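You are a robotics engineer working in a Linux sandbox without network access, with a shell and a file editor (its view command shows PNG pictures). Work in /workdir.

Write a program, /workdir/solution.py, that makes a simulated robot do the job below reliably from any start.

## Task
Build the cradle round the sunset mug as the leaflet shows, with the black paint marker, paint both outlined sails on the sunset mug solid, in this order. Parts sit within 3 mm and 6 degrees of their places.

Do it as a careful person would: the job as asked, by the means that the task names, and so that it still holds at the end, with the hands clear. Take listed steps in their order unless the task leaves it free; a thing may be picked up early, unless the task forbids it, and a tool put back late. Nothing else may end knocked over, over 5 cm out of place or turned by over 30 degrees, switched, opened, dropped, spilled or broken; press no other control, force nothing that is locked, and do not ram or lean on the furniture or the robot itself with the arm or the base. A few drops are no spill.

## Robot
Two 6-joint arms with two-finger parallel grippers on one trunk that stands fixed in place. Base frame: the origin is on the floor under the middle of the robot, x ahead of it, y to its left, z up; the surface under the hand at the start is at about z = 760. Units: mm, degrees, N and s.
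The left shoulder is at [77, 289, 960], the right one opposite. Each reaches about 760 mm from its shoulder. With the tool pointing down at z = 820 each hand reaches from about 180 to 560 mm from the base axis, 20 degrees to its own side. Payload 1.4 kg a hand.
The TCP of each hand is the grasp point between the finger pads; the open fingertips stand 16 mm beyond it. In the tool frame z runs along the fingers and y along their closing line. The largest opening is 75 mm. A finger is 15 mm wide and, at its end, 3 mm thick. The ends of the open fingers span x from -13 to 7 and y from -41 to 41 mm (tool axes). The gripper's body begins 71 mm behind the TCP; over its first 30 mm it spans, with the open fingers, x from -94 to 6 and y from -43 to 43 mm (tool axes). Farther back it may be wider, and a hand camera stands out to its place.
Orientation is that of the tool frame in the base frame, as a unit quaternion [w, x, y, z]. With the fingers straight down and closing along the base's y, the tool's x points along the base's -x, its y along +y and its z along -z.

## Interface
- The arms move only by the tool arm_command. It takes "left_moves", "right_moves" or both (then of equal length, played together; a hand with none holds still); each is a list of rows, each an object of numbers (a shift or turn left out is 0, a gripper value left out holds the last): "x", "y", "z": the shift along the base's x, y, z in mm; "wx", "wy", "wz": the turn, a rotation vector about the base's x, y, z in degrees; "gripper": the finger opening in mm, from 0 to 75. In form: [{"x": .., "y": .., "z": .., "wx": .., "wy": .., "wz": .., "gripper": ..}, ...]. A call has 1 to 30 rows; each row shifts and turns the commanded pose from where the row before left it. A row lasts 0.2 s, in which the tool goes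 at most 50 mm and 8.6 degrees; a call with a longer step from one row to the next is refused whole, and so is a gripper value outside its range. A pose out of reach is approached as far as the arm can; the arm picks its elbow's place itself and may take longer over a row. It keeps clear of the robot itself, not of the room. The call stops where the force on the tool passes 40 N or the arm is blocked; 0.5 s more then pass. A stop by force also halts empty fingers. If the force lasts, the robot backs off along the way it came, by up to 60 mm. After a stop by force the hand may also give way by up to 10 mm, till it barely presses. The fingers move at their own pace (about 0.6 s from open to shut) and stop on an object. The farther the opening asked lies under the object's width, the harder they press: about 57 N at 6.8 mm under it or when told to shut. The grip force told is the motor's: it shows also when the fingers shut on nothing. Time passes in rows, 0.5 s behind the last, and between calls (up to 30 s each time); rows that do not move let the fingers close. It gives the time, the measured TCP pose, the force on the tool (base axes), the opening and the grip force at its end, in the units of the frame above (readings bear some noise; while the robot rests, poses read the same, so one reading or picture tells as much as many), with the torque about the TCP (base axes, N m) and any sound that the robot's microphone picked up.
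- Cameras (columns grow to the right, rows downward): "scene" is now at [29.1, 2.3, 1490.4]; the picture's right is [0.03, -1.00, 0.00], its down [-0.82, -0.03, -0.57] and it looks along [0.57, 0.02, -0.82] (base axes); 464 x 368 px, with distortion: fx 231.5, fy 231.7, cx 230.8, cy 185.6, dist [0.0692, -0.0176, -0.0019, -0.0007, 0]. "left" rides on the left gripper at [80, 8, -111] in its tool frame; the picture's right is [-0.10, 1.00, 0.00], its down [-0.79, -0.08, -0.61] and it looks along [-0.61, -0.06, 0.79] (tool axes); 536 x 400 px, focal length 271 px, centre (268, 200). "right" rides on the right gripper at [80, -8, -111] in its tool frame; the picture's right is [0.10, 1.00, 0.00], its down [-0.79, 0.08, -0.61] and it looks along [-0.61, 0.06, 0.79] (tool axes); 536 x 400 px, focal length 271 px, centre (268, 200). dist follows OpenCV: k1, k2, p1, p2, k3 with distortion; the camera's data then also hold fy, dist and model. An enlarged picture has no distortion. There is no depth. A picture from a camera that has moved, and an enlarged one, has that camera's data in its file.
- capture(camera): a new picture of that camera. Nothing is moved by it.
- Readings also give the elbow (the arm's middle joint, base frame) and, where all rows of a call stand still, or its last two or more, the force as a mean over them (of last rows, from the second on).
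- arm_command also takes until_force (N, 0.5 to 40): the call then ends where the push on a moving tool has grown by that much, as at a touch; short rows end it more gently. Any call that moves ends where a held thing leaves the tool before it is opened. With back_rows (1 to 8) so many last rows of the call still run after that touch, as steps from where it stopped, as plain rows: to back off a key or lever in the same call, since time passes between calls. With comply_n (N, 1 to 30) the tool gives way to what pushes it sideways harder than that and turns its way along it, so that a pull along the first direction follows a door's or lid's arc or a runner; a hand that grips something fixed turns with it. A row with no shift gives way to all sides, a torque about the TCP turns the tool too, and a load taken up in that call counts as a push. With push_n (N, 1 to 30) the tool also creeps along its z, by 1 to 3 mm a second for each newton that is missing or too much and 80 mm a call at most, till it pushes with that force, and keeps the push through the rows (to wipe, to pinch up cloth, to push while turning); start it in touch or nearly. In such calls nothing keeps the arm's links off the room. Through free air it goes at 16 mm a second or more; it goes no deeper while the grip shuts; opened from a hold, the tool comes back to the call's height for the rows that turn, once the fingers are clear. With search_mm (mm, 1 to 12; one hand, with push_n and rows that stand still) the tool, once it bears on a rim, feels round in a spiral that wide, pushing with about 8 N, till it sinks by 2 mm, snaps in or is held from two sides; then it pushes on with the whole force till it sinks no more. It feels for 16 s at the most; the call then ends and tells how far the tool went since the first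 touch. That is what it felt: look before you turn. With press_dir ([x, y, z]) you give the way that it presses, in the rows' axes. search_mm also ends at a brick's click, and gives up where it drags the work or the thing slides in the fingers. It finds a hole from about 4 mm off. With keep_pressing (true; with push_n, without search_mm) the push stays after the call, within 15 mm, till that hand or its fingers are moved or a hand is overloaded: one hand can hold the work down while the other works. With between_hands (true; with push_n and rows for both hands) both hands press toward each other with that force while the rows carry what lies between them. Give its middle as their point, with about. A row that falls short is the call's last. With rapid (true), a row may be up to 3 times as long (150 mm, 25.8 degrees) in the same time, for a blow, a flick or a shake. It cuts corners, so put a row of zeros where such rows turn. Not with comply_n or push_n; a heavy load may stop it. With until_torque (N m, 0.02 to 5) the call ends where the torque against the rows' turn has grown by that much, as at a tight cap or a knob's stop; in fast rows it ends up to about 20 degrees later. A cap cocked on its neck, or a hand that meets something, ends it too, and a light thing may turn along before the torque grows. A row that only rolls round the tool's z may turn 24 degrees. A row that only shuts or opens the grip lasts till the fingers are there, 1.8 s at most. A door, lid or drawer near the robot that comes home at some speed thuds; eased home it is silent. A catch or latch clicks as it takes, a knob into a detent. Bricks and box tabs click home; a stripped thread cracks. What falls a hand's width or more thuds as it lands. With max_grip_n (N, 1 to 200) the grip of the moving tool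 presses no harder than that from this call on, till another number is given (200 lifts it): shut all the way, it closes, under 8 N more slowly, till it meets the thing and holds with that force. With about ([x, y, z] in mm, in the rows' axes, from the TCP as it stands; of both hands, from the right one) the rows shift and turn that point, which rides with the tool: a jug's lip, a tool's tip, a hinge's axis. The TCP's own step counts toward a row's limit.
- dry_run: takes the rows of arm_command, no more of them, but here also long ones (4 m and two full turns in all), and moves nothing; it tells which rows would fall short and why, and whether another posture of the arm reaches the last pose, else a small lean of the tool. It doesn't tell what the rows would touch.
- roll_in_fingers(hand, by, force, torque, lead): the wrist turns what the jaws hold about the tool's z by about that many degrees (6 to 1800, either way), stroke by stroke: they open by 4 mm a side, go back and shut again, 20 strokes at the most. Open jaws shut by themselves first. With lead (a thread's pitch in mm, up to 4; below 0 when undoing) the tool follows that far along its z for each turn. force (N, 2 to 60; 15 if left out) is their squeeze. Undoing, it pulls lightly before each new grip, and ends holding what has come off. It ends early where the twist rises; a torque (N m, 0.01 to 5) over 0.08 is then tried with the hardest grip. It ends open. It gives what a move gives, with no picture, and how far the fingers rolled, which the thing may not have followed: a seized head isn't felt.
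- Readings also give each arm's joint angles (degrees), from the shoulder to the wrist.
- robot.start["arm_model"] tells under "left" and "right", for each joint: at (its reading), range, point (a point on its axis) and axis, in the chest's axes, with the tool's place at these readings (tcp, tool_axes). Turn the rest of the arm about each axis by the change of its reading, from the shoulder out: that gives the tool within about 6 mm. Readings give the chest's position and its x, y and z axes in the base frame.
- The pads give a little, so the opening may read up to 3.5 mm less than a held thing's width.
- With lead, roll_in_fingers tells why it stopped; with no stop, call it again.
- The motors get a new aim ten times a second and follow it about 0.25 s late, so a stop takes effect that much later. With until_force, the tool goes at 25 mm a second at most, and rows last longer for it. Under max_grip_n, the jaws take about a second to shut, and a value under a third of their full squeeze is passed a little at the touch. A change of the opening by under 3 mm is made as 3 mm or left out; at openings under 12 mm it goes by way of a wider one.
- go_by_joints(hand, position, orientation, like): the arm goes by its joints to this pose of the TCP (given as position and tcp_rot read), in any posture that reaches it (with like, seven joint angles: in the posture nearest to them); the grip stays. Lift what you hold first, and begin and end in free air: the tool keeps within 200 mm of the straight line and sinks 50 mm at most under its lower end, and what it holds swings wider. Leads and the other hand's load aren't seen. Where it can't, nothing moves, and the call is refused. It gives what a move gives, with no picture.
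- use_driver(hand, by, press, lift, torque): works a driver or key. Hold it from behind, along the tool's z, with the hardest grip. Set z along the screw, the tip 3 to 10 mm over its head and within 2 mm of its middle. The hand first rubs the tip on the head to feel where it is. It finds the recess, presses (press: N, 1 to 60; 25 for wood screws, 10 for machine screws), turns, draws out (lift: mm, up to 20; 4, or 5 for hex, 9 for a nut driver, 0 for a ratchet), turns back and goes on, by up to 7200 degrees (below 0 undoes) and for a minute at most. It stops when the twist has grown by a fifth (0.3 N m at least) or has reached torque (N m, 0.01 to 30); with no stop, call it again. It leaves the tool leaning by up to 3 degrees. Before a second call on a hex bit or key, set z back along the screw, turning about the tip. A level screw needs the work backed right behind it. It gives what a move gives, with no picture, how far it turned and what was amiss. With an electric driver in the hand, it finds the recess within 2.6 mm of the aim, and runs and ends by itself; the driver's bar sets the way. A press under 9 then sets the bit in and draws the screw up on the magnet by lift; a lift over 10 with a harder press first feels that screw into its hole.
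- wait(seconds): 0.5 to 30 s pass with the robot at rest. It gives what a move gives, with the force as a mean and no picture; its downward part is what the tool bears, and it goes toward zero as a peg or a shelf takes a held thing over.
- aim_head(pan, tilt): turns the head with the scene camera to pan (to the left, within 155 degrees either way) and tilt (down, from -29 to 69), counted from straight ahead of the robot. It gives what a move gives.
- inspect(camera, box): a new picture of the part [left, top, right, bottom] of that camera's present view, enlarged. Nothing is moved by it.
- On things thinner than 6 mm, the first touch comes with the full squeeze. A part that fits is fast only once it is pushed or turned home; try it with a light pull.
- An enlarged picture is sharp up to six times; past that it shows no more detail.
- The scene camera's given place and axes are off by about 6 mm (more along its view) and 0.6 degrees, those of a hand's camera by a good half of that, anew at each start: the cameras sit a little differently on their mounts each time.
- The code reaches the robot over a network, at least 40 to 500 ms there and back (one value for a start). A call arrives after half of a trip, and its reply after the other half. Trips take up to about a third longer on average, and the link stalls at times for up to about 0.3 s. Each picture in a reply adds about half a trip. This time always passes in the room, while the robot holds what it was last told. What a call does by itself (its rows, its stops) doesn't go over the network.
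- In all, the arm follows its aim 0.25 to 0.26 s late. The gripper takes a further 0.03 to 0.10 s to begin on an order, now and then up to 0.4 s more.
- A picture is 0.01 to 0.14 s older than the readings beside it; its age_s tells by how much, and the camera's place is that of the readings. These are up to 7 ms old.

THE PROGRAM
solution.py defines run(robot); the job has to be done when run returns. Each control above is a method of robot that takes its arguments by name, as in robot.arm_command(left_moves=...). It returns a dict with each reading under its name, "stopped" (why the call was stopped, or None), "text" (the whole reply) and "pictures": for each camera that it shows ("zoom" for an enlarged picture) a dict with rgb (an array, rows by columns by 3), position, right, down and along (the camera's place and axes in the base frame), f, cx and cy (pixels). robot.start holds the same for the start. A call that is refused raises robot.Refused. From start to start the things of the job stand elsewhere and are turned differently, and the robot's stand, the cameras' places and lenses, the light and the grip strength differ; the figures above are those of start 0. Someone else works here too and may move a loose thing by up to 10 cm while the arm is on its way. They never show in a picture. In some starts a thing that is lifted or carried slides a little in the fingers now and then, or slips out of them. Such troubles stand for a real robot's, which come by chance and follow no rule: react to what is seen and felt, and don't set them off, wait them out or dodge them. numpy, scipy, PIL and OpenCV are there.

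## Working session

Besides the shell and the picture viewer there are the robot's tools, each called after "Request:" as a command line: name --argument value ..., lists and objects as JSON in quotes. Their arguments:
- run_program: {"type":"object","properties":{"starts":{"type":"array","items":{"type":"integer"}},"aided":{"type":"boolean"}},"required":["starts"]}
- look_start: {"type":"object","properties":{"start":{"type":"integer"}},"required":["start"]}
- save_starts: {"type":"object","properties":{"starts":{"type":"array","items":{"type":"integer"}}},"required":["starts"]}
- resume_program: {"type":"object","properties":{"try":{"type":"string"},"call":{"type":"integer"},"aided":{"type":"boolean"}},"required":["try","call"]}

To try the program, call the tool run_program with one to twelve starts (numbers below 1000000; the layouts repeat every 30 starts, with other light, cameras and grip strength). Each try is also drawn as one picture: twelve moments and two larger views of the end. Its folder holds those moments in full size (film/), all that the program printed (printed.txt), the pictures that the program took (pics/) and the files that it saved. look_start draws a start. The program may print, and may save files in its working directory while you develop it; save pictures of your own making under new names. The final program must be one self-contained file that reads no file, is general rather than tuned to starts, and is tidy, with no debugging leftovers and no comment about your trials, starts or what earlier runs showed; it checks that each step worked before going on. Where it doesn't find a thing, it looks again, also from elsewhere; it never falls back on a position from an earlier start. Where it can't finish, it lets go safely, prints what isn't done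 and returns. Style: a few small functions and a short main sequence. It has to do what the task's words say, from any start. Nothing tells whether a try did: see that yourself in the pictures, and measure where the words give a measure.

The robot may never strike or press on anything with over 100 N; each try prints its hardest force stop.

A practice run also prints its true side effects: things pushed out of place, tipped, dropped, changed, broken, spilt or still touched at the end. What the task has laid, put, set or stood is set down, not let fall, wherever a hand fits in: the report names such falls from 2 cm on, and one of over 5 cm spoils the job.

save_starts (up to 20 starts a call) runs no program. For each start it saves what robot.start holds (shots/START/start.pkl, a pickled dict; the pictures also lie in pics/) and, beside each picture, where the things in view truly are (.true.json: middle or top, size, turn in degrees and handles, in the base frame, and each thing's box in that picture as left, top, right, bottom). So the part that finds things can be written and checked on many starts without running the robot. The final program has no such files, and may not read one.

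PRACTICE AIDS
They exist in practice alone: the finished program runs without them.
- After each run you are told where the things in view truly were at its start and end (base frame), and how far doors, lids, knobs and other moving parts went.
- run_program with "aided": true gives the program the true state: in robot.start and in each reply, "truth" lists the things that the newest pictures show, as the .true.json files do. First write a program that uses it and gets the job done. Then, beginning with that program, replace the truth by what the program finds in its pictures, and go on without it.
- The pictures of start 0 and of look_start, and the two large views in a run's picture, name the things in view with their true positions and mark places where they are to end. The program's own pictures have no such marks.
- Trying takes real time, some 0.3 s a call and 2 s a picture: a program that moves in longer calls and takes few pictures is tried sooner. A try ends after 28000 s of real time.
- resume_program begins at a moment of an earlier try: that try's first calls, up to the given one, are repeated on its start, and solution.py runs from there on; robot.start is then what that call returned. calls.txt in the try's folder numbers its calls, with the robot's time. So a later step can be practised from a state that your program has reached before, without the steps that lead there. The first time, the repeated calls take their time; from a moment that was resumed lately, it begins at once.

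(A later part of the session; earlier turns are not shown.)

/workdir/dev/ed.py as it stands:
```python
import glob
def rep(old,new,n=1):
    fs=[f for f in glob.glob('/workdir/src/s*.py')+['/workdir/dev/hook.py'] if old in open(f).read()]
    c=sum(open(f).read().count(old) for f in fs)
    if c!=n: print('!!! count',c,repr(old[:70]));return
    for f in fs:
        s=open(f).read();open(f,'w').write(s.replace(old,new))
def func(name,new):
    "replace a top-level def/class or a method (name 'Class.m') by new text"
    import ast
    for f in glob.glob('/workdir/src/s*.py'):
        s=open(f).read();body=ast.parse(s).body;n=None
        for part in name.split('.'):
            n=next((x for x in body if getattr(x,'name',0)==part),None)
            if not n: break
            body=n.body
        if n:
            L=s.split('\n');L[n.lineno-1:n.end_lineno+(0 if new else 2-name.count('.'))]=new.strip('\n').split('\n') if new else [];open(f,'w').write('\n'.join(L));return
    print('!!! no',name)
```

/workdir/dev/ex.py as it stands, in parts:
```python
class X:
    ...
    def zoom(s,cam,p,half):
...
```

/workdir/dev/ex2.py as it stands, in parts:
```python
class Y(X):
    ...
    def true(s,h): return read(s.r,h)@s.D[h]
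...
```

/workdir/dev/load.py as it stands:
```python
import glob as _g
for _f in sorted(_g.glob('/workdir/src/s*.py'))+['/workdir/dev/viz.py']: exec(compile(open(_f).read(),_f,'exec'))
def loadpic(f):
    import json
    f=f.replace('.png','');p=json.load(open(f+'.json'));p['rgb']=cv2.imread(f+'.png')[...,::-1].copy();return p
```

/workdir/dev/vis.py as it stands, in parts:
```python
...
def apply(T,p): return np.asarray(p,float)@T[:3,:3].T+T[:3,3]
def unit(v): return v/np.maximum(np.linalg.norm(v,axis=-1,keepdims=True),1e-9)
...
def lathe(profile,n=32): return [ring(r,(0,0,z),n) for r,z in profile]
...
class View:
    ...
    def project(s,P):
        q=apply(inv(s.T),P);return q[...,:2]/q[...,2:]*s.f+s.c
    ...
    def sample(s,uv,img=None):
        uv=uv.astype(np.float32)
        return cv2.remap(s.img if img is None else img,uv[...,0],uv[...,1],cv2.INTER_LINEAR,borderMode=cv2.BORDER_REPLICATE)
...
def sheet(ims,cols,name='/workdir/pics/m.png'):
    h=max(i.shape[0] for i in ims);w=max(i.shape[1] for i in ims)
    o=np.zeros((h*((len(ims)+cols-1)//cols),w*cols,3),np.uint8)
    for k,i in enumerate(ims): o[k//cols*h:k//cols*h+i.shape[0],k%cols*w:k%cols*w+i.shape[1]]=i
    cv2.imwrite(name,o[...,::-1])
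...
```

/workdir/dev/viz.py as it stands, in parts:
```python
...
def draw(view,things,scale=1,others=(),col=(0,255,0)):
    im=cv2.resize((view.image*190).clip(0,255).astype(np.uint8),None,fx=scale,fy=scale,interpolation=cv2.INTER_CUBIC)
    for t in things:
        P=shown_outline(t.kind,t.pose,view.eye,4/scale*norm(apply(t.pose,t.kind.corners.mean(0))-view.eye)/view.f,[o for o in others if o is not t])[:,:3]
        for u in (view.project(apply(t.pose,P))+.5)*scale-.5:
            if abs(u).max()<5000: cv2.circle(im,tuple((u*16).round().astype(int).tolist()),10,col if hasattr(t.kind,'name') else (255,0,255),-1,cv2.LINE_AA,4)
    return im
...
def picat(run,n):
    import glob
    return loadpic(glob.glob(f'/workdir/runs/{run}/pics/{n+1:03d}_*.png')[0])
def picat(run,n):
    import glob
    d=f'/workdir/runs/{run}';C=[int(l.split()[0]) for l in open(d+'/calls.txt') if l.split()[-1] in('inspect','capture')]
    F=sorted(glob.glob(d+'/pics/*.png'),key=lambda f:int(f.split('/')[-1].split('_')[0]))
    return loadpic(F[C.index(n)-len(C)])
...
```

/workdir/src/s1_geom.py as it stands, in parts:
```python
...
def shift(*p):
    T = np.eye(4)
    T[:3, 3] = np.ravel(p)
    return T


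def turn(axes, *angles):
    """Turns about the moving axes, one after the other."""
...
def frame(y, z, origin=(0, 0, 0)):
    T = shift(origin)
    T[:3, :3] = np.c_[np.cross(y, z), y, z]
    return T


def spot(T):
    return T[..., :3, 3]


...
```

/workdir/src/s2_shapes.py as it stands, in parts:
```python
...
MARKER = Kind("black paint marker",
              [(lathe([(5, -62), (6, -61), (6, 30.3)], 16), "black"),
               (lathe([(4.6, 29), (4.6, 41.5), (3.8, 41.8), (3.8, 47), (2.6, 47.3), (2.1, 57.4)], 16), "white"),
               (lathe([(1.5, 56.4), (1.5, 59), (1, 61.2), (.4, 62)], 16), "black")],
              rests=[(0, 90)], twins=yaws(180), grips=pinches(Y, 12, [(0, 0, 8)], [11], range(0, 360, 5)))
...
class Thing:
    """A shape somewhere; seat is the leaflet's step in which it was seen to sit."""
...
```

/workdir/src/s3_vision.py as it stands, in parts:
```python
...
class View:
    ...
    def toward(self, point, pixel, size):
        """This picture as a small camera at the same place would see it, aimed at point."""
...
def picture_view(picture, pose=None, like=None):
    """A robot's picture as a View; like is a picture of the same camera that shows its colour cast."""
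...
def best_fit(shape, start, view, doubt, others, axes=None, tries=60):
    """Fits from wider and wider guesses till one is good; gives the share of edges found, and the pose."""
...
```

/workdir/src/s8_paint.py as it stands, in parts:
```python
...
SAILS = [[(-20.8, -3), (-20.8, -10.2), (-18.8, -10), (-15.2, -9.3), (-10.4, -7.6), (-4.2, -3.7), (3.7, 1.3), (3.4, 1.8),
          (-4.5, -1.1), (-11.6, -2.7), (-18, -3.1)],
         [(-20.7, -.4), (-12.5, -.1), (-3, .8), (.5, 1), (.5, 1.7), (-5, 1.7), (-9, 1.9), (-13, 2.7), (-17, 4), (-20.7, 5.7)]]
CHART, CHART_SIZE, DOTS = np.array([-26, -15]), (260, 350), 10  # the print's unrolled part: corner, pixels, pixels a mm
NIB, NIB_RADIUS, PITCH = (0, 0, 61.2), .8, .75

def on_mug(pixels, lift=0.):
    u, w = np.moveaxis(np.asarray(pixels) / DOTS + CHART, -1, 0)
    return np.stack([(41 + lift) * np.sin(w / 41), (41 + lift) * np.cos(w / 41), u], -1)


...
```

View /workdir/pics/m.png

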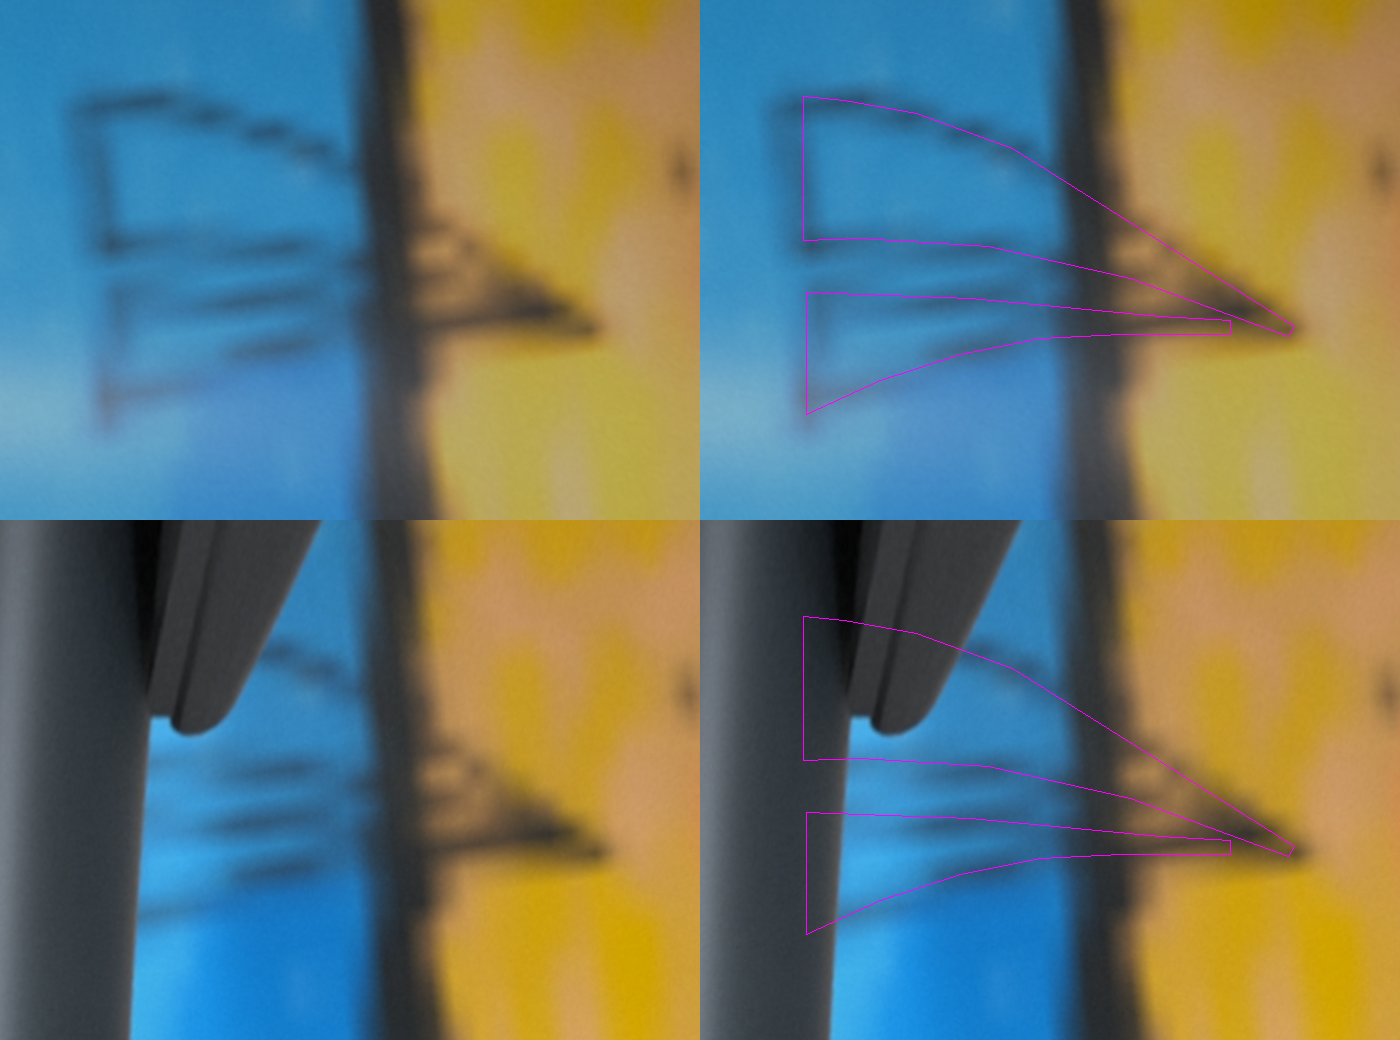

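```bash
cd /workdir/dev && cat > t41.py <<'E'
from load import *
import pickle,glob,sys
rec,lens=pickle.load(open('../runs/032_start7/rec.pkl','rb'))
fs=sorted(glob.glob('../runs/032_start7/pics/*zoom.png'));print(len(fs),fs[:9],fs[-2:])
E
python3 t41.py; ./v 2 1 32/7:749,1073
```

```text
172 ['../runs/032_start7/pics/1001_zoom.png', '../runs/032_start7/pics/1003_zoom.png', '../runs/032_start7/pics/1005_zoom.png', '../runs/032_start7/pics/1007_zoom.png', '../runs/032_start7/pics/1009_zoom.png', '../runs/032_start7/pics/1011_zoom.png', '../runs/032_start7/pics/1013_zoom.png', '../runs/032_start7/pics/1015_zoom.png', '../runs/032_start7/pics/1017_zoom.png'] ['../runs/032_start7/pics/997_zoom.png', '../runs/032_start7/pics/999_zoom.png']
```

View /workdir/pics/m.png

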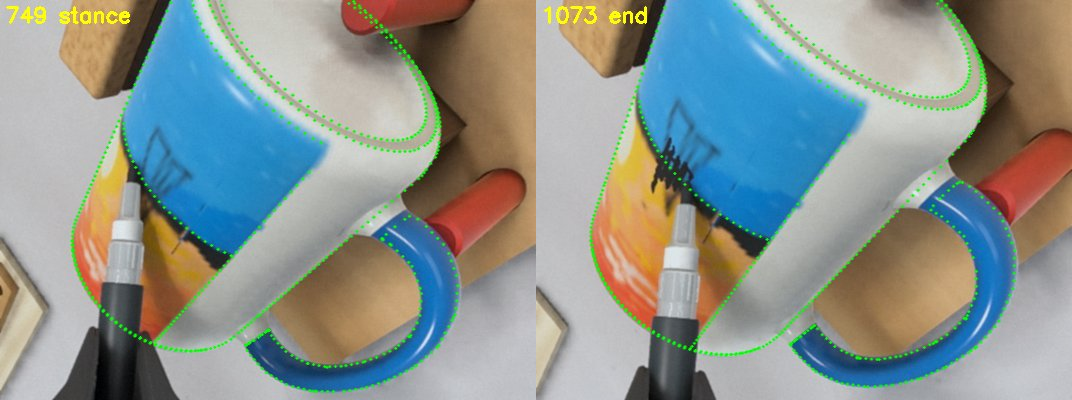

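```bash
cd /workdir/dev && cat > t41.py <<'E'
from load import *
import pickle,glob,sys
rec,lens=pickle.load(open('../runs/032_start7/rec.pkl','rb'))
def chart(r):
    p=loadpic(f"../runs/032_start7/pics/{r['call']:03d}_zoom.png");v=picture_view(p,r['cam'],lens)
    px=np.dstack(np.meshgrid(np.arange(0,350,1/2.),np.arange(0,260,1/2.)))
    return (sample(v.image,v.project(apply(r['seen'],on_mug(px))))*190).clip(0,255).astype(np.uint8)
def uw(r):
    x,y,z=r['nib'];return np.array([z,41*np.arctan2(x,y)])
A,B=chart(rec[0]),chart(rec[-1]);C=B.copy()
for s in SAILS: cv2.polylines(A,[np.int32((s-CHART)*DOTS*2)],True,(255,0,255),1)
cv2.polylines(C,[np.int32((np.array([uw(r) for r in rec if r['down']])-CHART)*DOTS*2)],False,(0,255,0),1)
cv2.imwrite('../pics/m.png',np.vstack([np.hstack([A,chart(rec[90])]),np.hstack([B,C])])[...,::-1])
np.set_printoptions(precision=2,suppress=True)
g=[r for r in rec if r.get('tag')=='small2']
for a,b in ((g[0],g[13]),(g[13],g[27])): print(b['command']-a['command'],b['q']-a['q'])
print([ (r['call'],apply(inv(r['cam'])@r['marker'],NIB).round(1).tolist()) for r in rec[::24]])
E
python3 t41.py
```

```text
Traceback (most recent call last):
  File "/workdir/dev/t41.py", line 10, in <module>
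    A,B=chart(rec[0]),chart(rec[-1]);C=B.copy()
        ~~~~~^^^^^^^^
  File "/workdir/dev/t41.py", line 5, in chart
    p=loadpic(f"../runs/032_start7/pics/{r['call']:03d}_zoom.png");v=picture_view(p,r['cam'],lens)
  File "/workdir/dev/load.py", line 5, in loadpic
    f=f.replace('.png','');p=json.load(open(f+'.json'));p['rgb']=cv2.imread(f+'.png')[...,::-1].copy();return p
                                       ~~~~^^^^^^^^^^^
FileNotFoundError: [Errno 2] No such file or directory: '../runs/032_start7/pics/749_zoom.json'
```

```bash
cd /workdir/dev && ls ../runs/032_start7/pics | sort -n | head -20 | tr '\n' ' '; ls ../runs/032_start7/pics | sort -n | tail -4; sed -n '730,752p' ../runs/032_start7/calls.txt | tr '\n' ';'; grep -n "def picat" -A8 viz.py
```

```text
793_zoom.json 793_zoom.png 795_zoom.json 795_zoom.png 796_zoom.json 796_zoom.png 797_zoom.json 797_zoom.png 800_zoom.json 800_zoom.png 801_zoom.json 801_zoom.png 802_zoom.json 802_zoom.png 807_zoom.json 807_zoom.png 808_zoom.json 808_zoom.png 811_zoom.json 811_zoom.png 1137_zoom.json
1137_zoom.png
1139_zoom.json
1139_zoom.png
730 1608.1 s arm_command;731 1608.4 s inspect;732 1613.9 s arm_command;733 1614.2 s inspect;734 1615.3 s inspect;735 1617.4 s inspect;736 1624.3 s arm_command;737 1625.5 s arm_command;738 1625.8 s inspect;739 1626.8 s inspect;740 1628.0 s inspect;741 1629.7 s arm_command;742 1636.5 s arm_command;743 1639.7 s arm_command;744 1641.4 s arm_command;745 1641.7 s inspect;746 1643.1 s inspect;747 1644.7 s arm_command;748 1645.6 s arm_command;749 1645.9 s inspect;750 1647.9 s arm_command;751 1648.3 s inspect;752 1649.8 s arm_command;24:def picat(run,n):
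25-    import glob
26-    return loadpic(glob.glob(f'/workdir/runs/{run}/pics/{n+1:03d}_*.png')[0])
27:def picat(run,n):
28-    import glob
29-    d=f'/workdir/runs/{run}';C=[int(l.split()[0]) for l in open(d+'/calls.txt') if l.split()[-1] in('inspect','capture')]
30-    F=sorted(glob.glob(d+'/pics/*.png'),key=lambda f:int(f.split('/')[-1].split('_')[0]))
31-    return loadpic(F[C.index(n)-len(C)])
32-def case(run,n):
33-    "the refit whose picture is call n"
34-    arms,b,c,(arm,thing,a,k)=snap(f'/workdir/runs/{run}/snap{n-1:04d}r.pkl');pic=picat(run,n)
35-    arm.look=lambda *a:picture_view(pic,arm.pose@arm.camera,arm.lens)
```

```bash
cd /workdir/dev && sed -i "s|p=loadpic(f\"../runs/032_start7/pics/{r\['call'\]:03d}_zoom.png\")|p=picat('032_start7',r['call'])|" t41.py && python3 t41.py
```

```text
[ 0.   0.   2.6 -3.3  0.   0. ] [-0.13  0.21  1.46 -3.01 -0.09 -0.31]
[ 0.    0.   -2.8   2.79  0.    0.  ] [-0.17 -0.08 -0.71  1.44  0.03  0.  ]
[(749, [5.3, -55.2, 136.9]), (797, [5.4, -55.3, 136.9]), (845, [5.4, -55.2, 136.8]), (893, [5.4, -55.1, 136.4]), (941, [5.3, -55.2, 136.5]), (989, [5.5, -55.2, 136.3]), (1037, [5.4, -55.1, 136.4])]
```

View /workdir/pics/m.png

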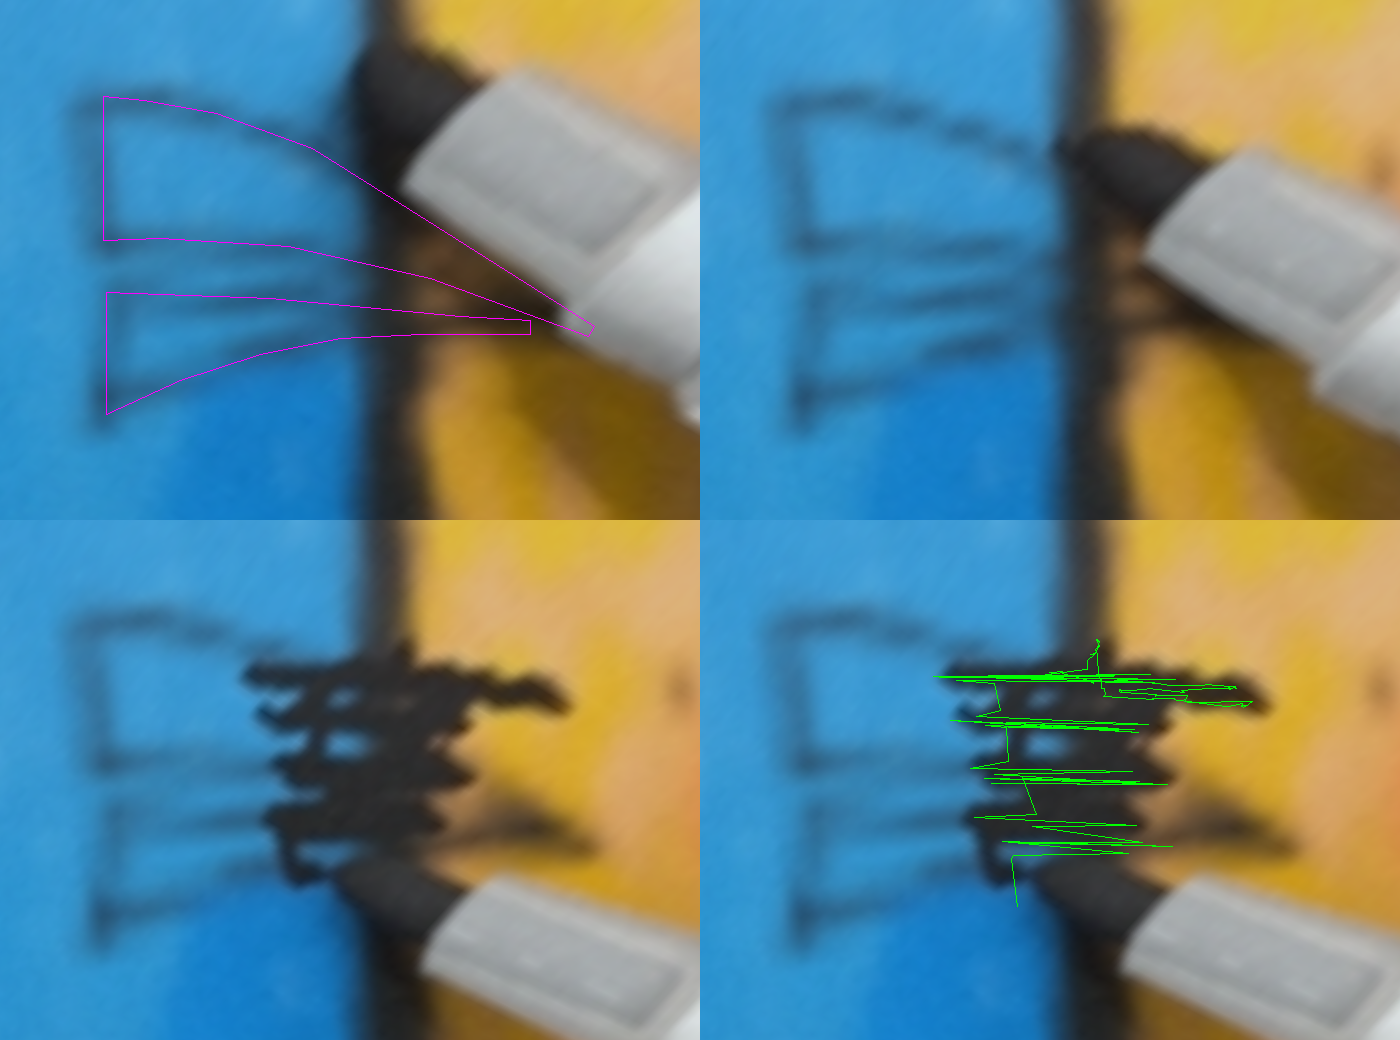

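```bash
cd /workdir/dev && cat > t42.py <<'E'
from load import *
import pickle,glob,sys
rec,lens=pickle.load(open('../runs/032_start7/rec.pkl','rb'))
np.set_printoptions(precision=2,suppress=True)
N=np.array([apply(inv(r['cam'])@r['marker'],NIB) for r in rec]);N=N[:,:2]/N[:,2:]*136
print(N[::8].T); print(N[-20:].T)
ims=[]
for r in (rec[0],rec[-14],rec[-2]):
    p=picat('032_start7',r['call']);v=picture_view(p,r['cam'],lens)
    s=v.toward(apply(r['marker'],(0,0,45)),.1,440);im=draw(s,[Thing(MARKER,r['marker'])]);ims.append(im)
cv2.imwrite('../pics/m.png',np.hstack(ims)[...,::-1])
E
grep -n "^def draw" -A8 viz.py | head -12; python3 t42.py
```

```text
3:def draw(view,things,scale=1,others=(),col=(0,255,0)):
4-    im=cv2.resize((view.image*190).clip(0,255).astype(np.uint8),None,fx=scale,fy=scale,interpolation=cv2.INTER_CUBIC)
5-    for t in things:
6-        P=shown_outline(t.kind,t.pose,view.eye,4/scale*norm(apply(t.pose,t.kind.corners.mean(0))-view.eye)/view.f,[o for o in others if o is not t])[:,:3]
7-        for u in (view.project(apply(t.pose,P))+.5)*scale-.5:
8-            if abs(u).max()<5000: cv2.circle(im,tuple((u*16).round().astype(int).tolist()),10,col if hasattr(t.kind,'name') else (255,0,255),-1,cv2.LINE_AA,4)
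9-    return im
10-def sheet(ims,cols,name='/workdir/pics/m.png',scale=1):
11-    h=max(i.shape[0] for i in ims);w=max(i.shape[1] for i in ims)
[[  5.23   5.37   5.32   5.41   5.3    5.34   5.36   5.36   5.37   5.35   5.37   5.39   5.29   5.31   5.38   5.46   5.42   5.41   5.37   5.39   5.3 ]
 [-54.86 -54.91 -54.85 -54.91 -54.91 -54.9  -54.88 -54.94 -54.97 -54.96 -54.94 -55.03 -55.01 -54.99 -55.   -55.1  -55.11 -54.98 -54.95 -54.98 -54.94]]
[[  5.35   5.37   5.35   5.43   5.37   5.38   5.39   5.35   5.37   5.39   5.48   5.36   5.32   5.39   5.25   5.3    5.29   5.3    5.42   5.36]
 [-55.08 -54.95 -54.99 -55.04 -54.94 -54.94 -54.92 -54.91 -55.04 -54.98 -54.97 -54.94 -54.96 -54.98 -54.92 -54.94 -55.02 -54.94 -55.01 -54.97]]
```

View /workdir/pics/m.png

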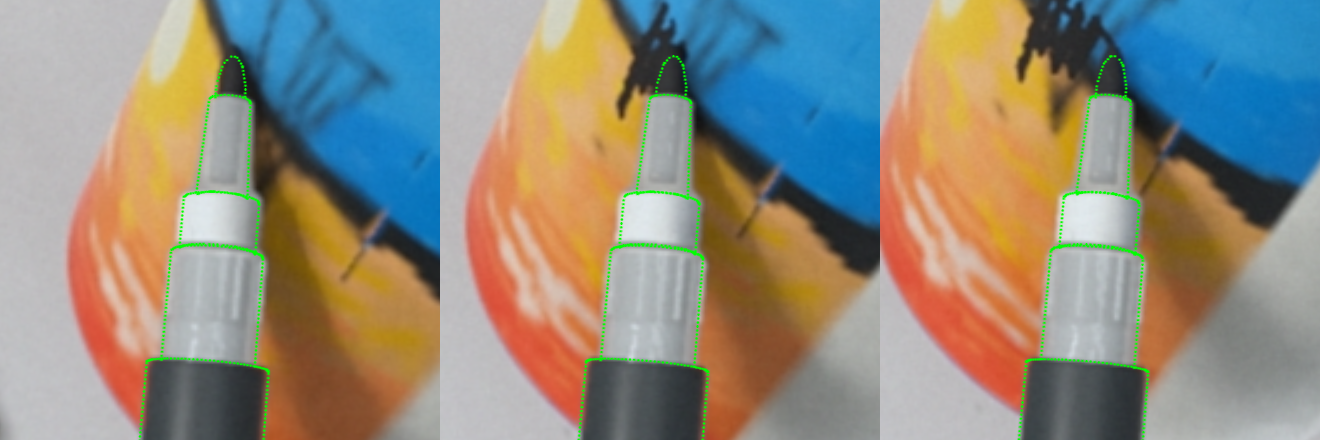

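```bash
cd /workdir/dev && cat > t42.py <<'E'
from load import *
import pickle,glob,sys
rec,lens=pickle.load(open('../runs/032_start7/rec.pkl','rb'))
np.set_printoptions(precision=2,suppress=True)
ims=[]
idx=[i for i,r in enumerate(rec) if r.get('tag')=='row']
for i in [idx[0],idx[1],idx[2],idx[2]+1,idx[2]+2,idx[2]+3,idx[2]+4,idx[2]+5,idx[2]+6,idx[2]+7,idx[2]+8,idx[2]+9,idx[3]-1,idx[3],idx[3]+1]:
    r=rec[i];p=picat('032_start7',r['call']);v=picture_view(p,r['cam'],lens)
    c=apply(r['seen'],r['nib']*(41/41.8,41/41.8,1))
    s=v.toward(apply(r['marker'],NIB),.07,260);im=((s.image*1.0).clip(0,2)**.6*200).clip(0,255).astype(np.uint8).copy()
    cv2.circle(im,tuple(s.project(c).round().astype(int).tolist()),2,(0,255,0),-1)
    cv2.putText(im,'%d e%.1f d%.1f'%(r['call'],(r['command']-r['q'])[3],r['depth']),(3,250),0,.5,(255,255,255),1);ims.append(im)
sheet(ims,5)
E
python3 t42.py
```

```text
(no output)
```

View /workdir/pics/m.png

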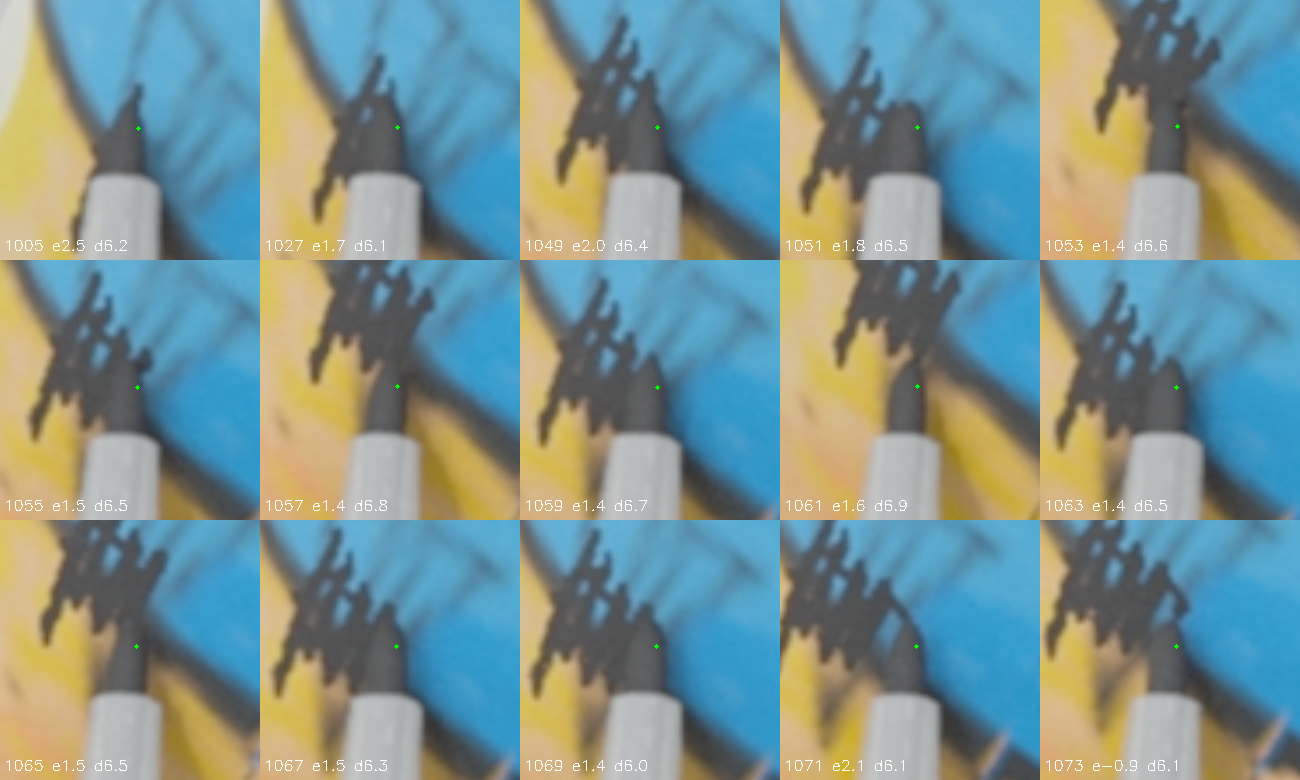

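```bash
cd /workdir/dev && cat > t42.py <<'E'
from load import *
import pickle,glob,sys
rec,lens=pickle.load(open('../runs/032_start7/rec.pkl','rb'))
np.set_printoptions(precision=2,suppress=True)
ims=[]
for i in [0,5,8,29,49,69,89,103,117,119,120,121,130,141,152]:
    r=rec[i];p=picat('032_start7',r['call']);v=picture_view(p,r['cam'],lens)
    c=apply(r['seen'],r['nib']*(41/41.8,41/41.8,1))
    n=r['seen'][:3,:3]@unit(r['nib']*(1,1,0))
    s=v.toward(apply(r['marker'],NIB),.06,260);im=((s.image*1.0).clip(0,2)**.6*220).clip(0,255).astype(np.uint8).copy()
    cv2.circle(im,tuple(s.project(c).round().astype(int).tolist()),2,(0,255,0),-1)
    cv2.putText(im,'%d el%.0f ob%.0f d%.1f'%(r['call'],np.degrees(np.arcsin(-n@r['marker'][:3,2])),np.degrees(np.arccos(n@unit(v.eye-c))),r['depth']),(3,250),0,.5,(255,255,255),1);ims.append(im)
sheet(ims,5)
E
python3 t42.py
```

```text
(no output)
```

View /workdir/pics/m.png

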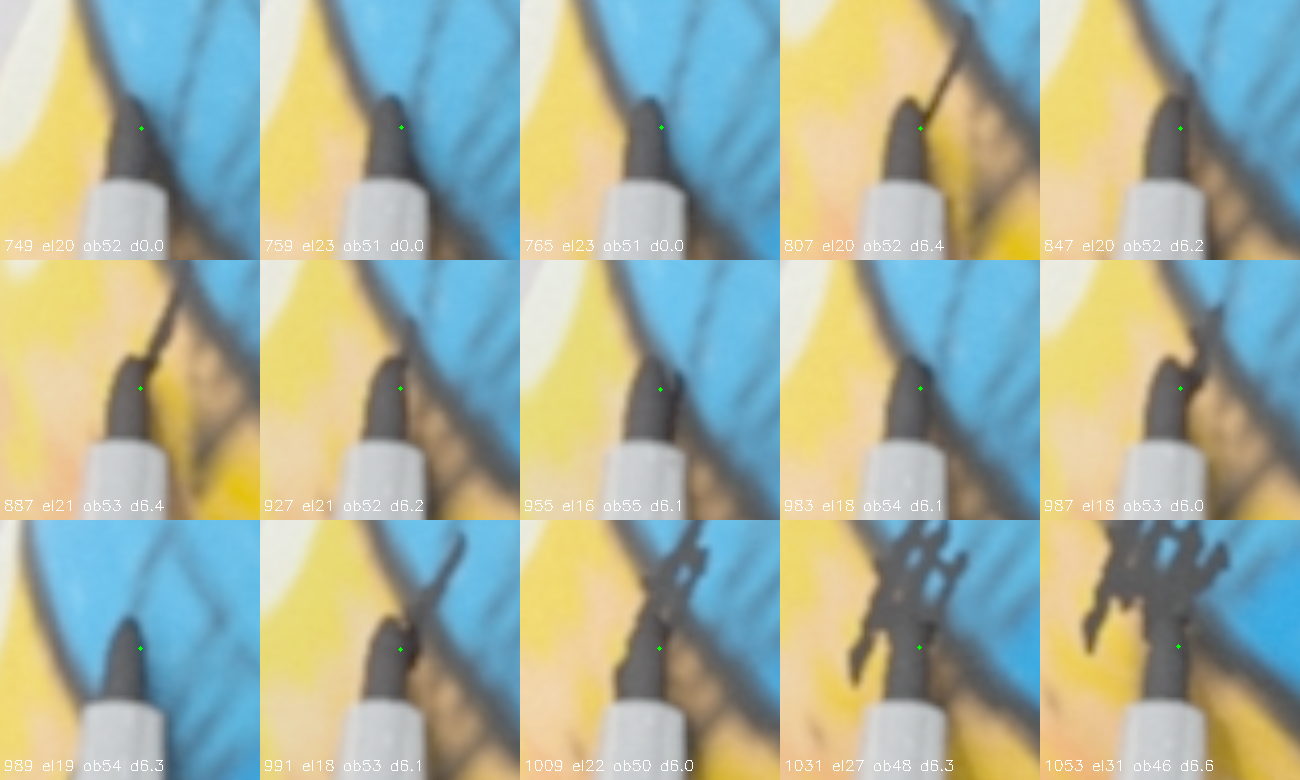

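```bash
cd /workdir/dev && python3 - <<'E'
import json,glob
for s in (7,0):
  for f in glob.glob(f'/workdir/shots/{s}/pics/*.true.json')+glob.glob(f'/workdir/shots/{s}/*.true.json'):
    d=json.load(open(f))
    L=d if isinstance(d,list) else list(d.values())[0] if len(d)==1 else d
    for t in (L if isinstance(L,list) else [dict(name=k,**v) for k,v in L.items() if isinstance(v,dict)]):
        if 'black' in str(t) or 'tile' in str(t): print(s,f[-22:],t)
E
cat > t42.py <<'E'
from load import *
import pickle
np.set_printoptions(precision=2,suppress=True)
for run,mid,nib in (('032_start7',(342,-232,917),(389,-264,887)),('031_start7',(369,-226,947),(401,-262,904))):
    rec,lens=pickle.load(open(f'../runs/{run}/rec.pkl','rb'))
    r=rec[-1]
    mug=shift(401,-255,760)@turn('z',96)@frame(Z,X,(0,7,84))
    print('fit  ',apply(inv(r['seen'])@r['marker'],[(0,0,-2.3),(0,0,59.2)]).ravel(), (inv(r['seen'])@r['marker'])[:3,2],'eye',spot(inv(r['seen'])@r['cam']))
    t=apply(inv(mug),[mid,nib]);print('truth',t.ravel(),unit(t[1]-t[0]),norm(t[1]-t[0]))
E
python3 t42.py
```

```text
fit   [ 49.59  79.36  20.85   7.66  47.55 -10.97] [-0.68 -0.52 -0.52] eye [  58.5   150.94 -101.82]
truth [49.27 73.   29.04  5.88 43.   -7.7 ] [-0.68 -0.47 -0.57] 64.28841264178172
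fit   [ 24.12 110.51  20.41  -4.19  65.58 -10.6 ] [-0.46 -0.73 -0.5 ] eye [  46.53  163.31 -105.54]
truth [ 21.79 103.    32.19  -6.27  60.    -6.96] [-0.43 -0.67 -0.61] 64.56779382943171
```

```bash
cd /workdir && ls shots/7 shots/7/* | head; grep -n "marker" -i dev/models.py | head -5; ls start0/pics
```

```text
shots/7/start.pkl

shots/7:
pics
start.pkl

shots/7/pics:
000_left.json
000_left.png
000_left.true.json
15:def mkmarker(r=6,z1=30.3,r1=4.6,z2=41.5,r2=3.8,z3=47,r3=2.6,z4=57.4,r4=2.1,rn=1.5):
000_left.json
000_left.png
000_right.json
000_right.png
000_scene.json
000_scene.png
```

Request:
save_starts --starts '[7,0]'

```text
shots/7: start.pkl, pics/000_scene.true.json, pics/000_right.true.json, pics/000_left.true.json
shots/0: start.pkl, pics/000_scene.true.json, pics/000_right.true.json, pics/000_left.true.json
```

```bash
cd /workdir && python3 - <<'E'
import json,glob
for s in (7,0):
    d=json.load(open(f'/workdir/shots/{s}/pics/000_scene.true.json'))
    import re
    t=json.dumps(d)
    for m in re.finditer(r'\{[^{}]*(black|tile)[^{}]*\}',t): print(m.group(0)[:330])
E
```

```text
{"name": "black paint marker", "centre": [476.0, -72.0, 766.0], "size": [13.0, 12.0, 124.0], "yaw": 151.0, "tilt": 90, "foot_top_z": [760.0, 772.0]}
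{"name": "black paint marker", "centre": [454.0, -217.0, 766.0], "size": [13.0, 12.0, 124.0], "yaw": 144.0, "tilt": 90, "foot_top_z": [760.0, 772.0], "box": [281, 196, 307, 213]}
```

```bash
cd /workdir/dev
python3 - <<'E'
from ed import *
rep('''[(lathe([(5, -62), (6, -61), (6, 30.3)], 16), "black"),
               (lathe([(4.6, 29), (4.6, 41.5), (3.8, 41.8), (3.8, 47), (2.6, 47.3), (2.1, 57.4)], 16), "white"),
               (lathe([(1.5, 56.4), (1.5, 59), (1, 61.2), (.4, 62)], 16), "black")]''','''[(lathe([(5.2, -64.5), (6.25, -63.5), (6.25, 31.5)], 16), "black"),
               (lathe([(4.9, 30), (4.9, 43.2), (4.1, 43.5), (4.1, 48.9), (2.7, 49.2), (2.3, 59.7)], 16), "white"),
               (lathe([(1.6, 58.7), (1.55, 61.4), (1.1, 63.8), (.45, 65)], 16), "black")]''')
rep('(0, 0, 61.2), .8, .75','(0, 0, 64.2), .8, .75')
E
cat > t42.py <<'E'
from load import *
import pickle
rec,lens=pickle.load(open('../runs/032_start7/rec.pkl','rb'))
np.set_printoptions(precision=2,suppress=True)
g=[r for r in rec if r.get('tag') in('small2','row')]
print('e2',np.array([(r['command']-r['q'])[1] for r in g]));print('e3',np.array([(r['command']-r['q'])[2] for r in g]));print('q3',np.array([r['q'][2] for r in g]))
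for i in (10,29,60,120,150):
    r=rec[i];v=picture_view(picat('032_start7',r['call']),r['cam'],lens)
    T=r['marker']
    for k in range(4): s,T=best_fit(MARKER,T,v,(2,2,3,1,1,1),[],None,5)
    nib=apply(inv(r['seen'])@T,NIB); print(s,norm(nib[:2])-41.8,(inv(r['seen'])@T)[:3,2],(inv(r['seen'])@r['marker'])[:3,2])
E
python3 t42.py
```

```text
e2 [-1.12 -1.12 -1.27 -1.25 -1.23 -1.23 -1.19 -1.25 -1.26 -1.19 -1.33 -1.29 -1.29 -1.33 -1.21 -1.21 -1.18 -1.19 -1.22 -1.19 -1.16 -1.16 -1.15 -1.18 -1.15 -1.23 -1.28 -1.25 -1.14 -1.25 -1.35 -0.99]
e3 [ 0.67  0.87  1.05  1.21  1.07  1.27  1.46  1.39  1.54  1.37  1.51  1.46  1.66  1.8   1.33  1.13  0.9   0.74  0.58  0.44  0.39  0.19  0.07  0.08 -0.2  -0.07 -0.07 -0.29 -0.29  0.52  0.76  0.58]
q3 [153.42 153.42 153.43 153.47 153.82 153.82 153.83 154.1  154.15 154.52 154.57 154.83 154.83 154.88 155.16 155.16 155.19 155.15 155.11 155.04 154.9  154.9  154.82 154.61 154.68 154.36 154.16 154.18
 153.18 151.37 150.13 149.3 ]
0.8306297533866327 -0.6087278968170367 [-0.72 -0.45 -0.52] [-0.73 -0.47 -0.51]
0.8556617622287279 -0.5174369627333633 [-0.74 -0.45 -0.5 ] [-0.74 -0.46 -0.49]
0.8546273304559768 -0.6125193896763861 [-0.73 -0.46 -0.51] [-0.73 -0.46 -0.5 ]
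0.84528927040948 -0.546308043866496 [-0.71 -0.44 -0.55] [-0.72 -0.45 -0.53]
0.8653239279517568 -0.47974346089299047 [-0.69 -0.5  -0.52] [-0.69 -0.5  -0.52]
```

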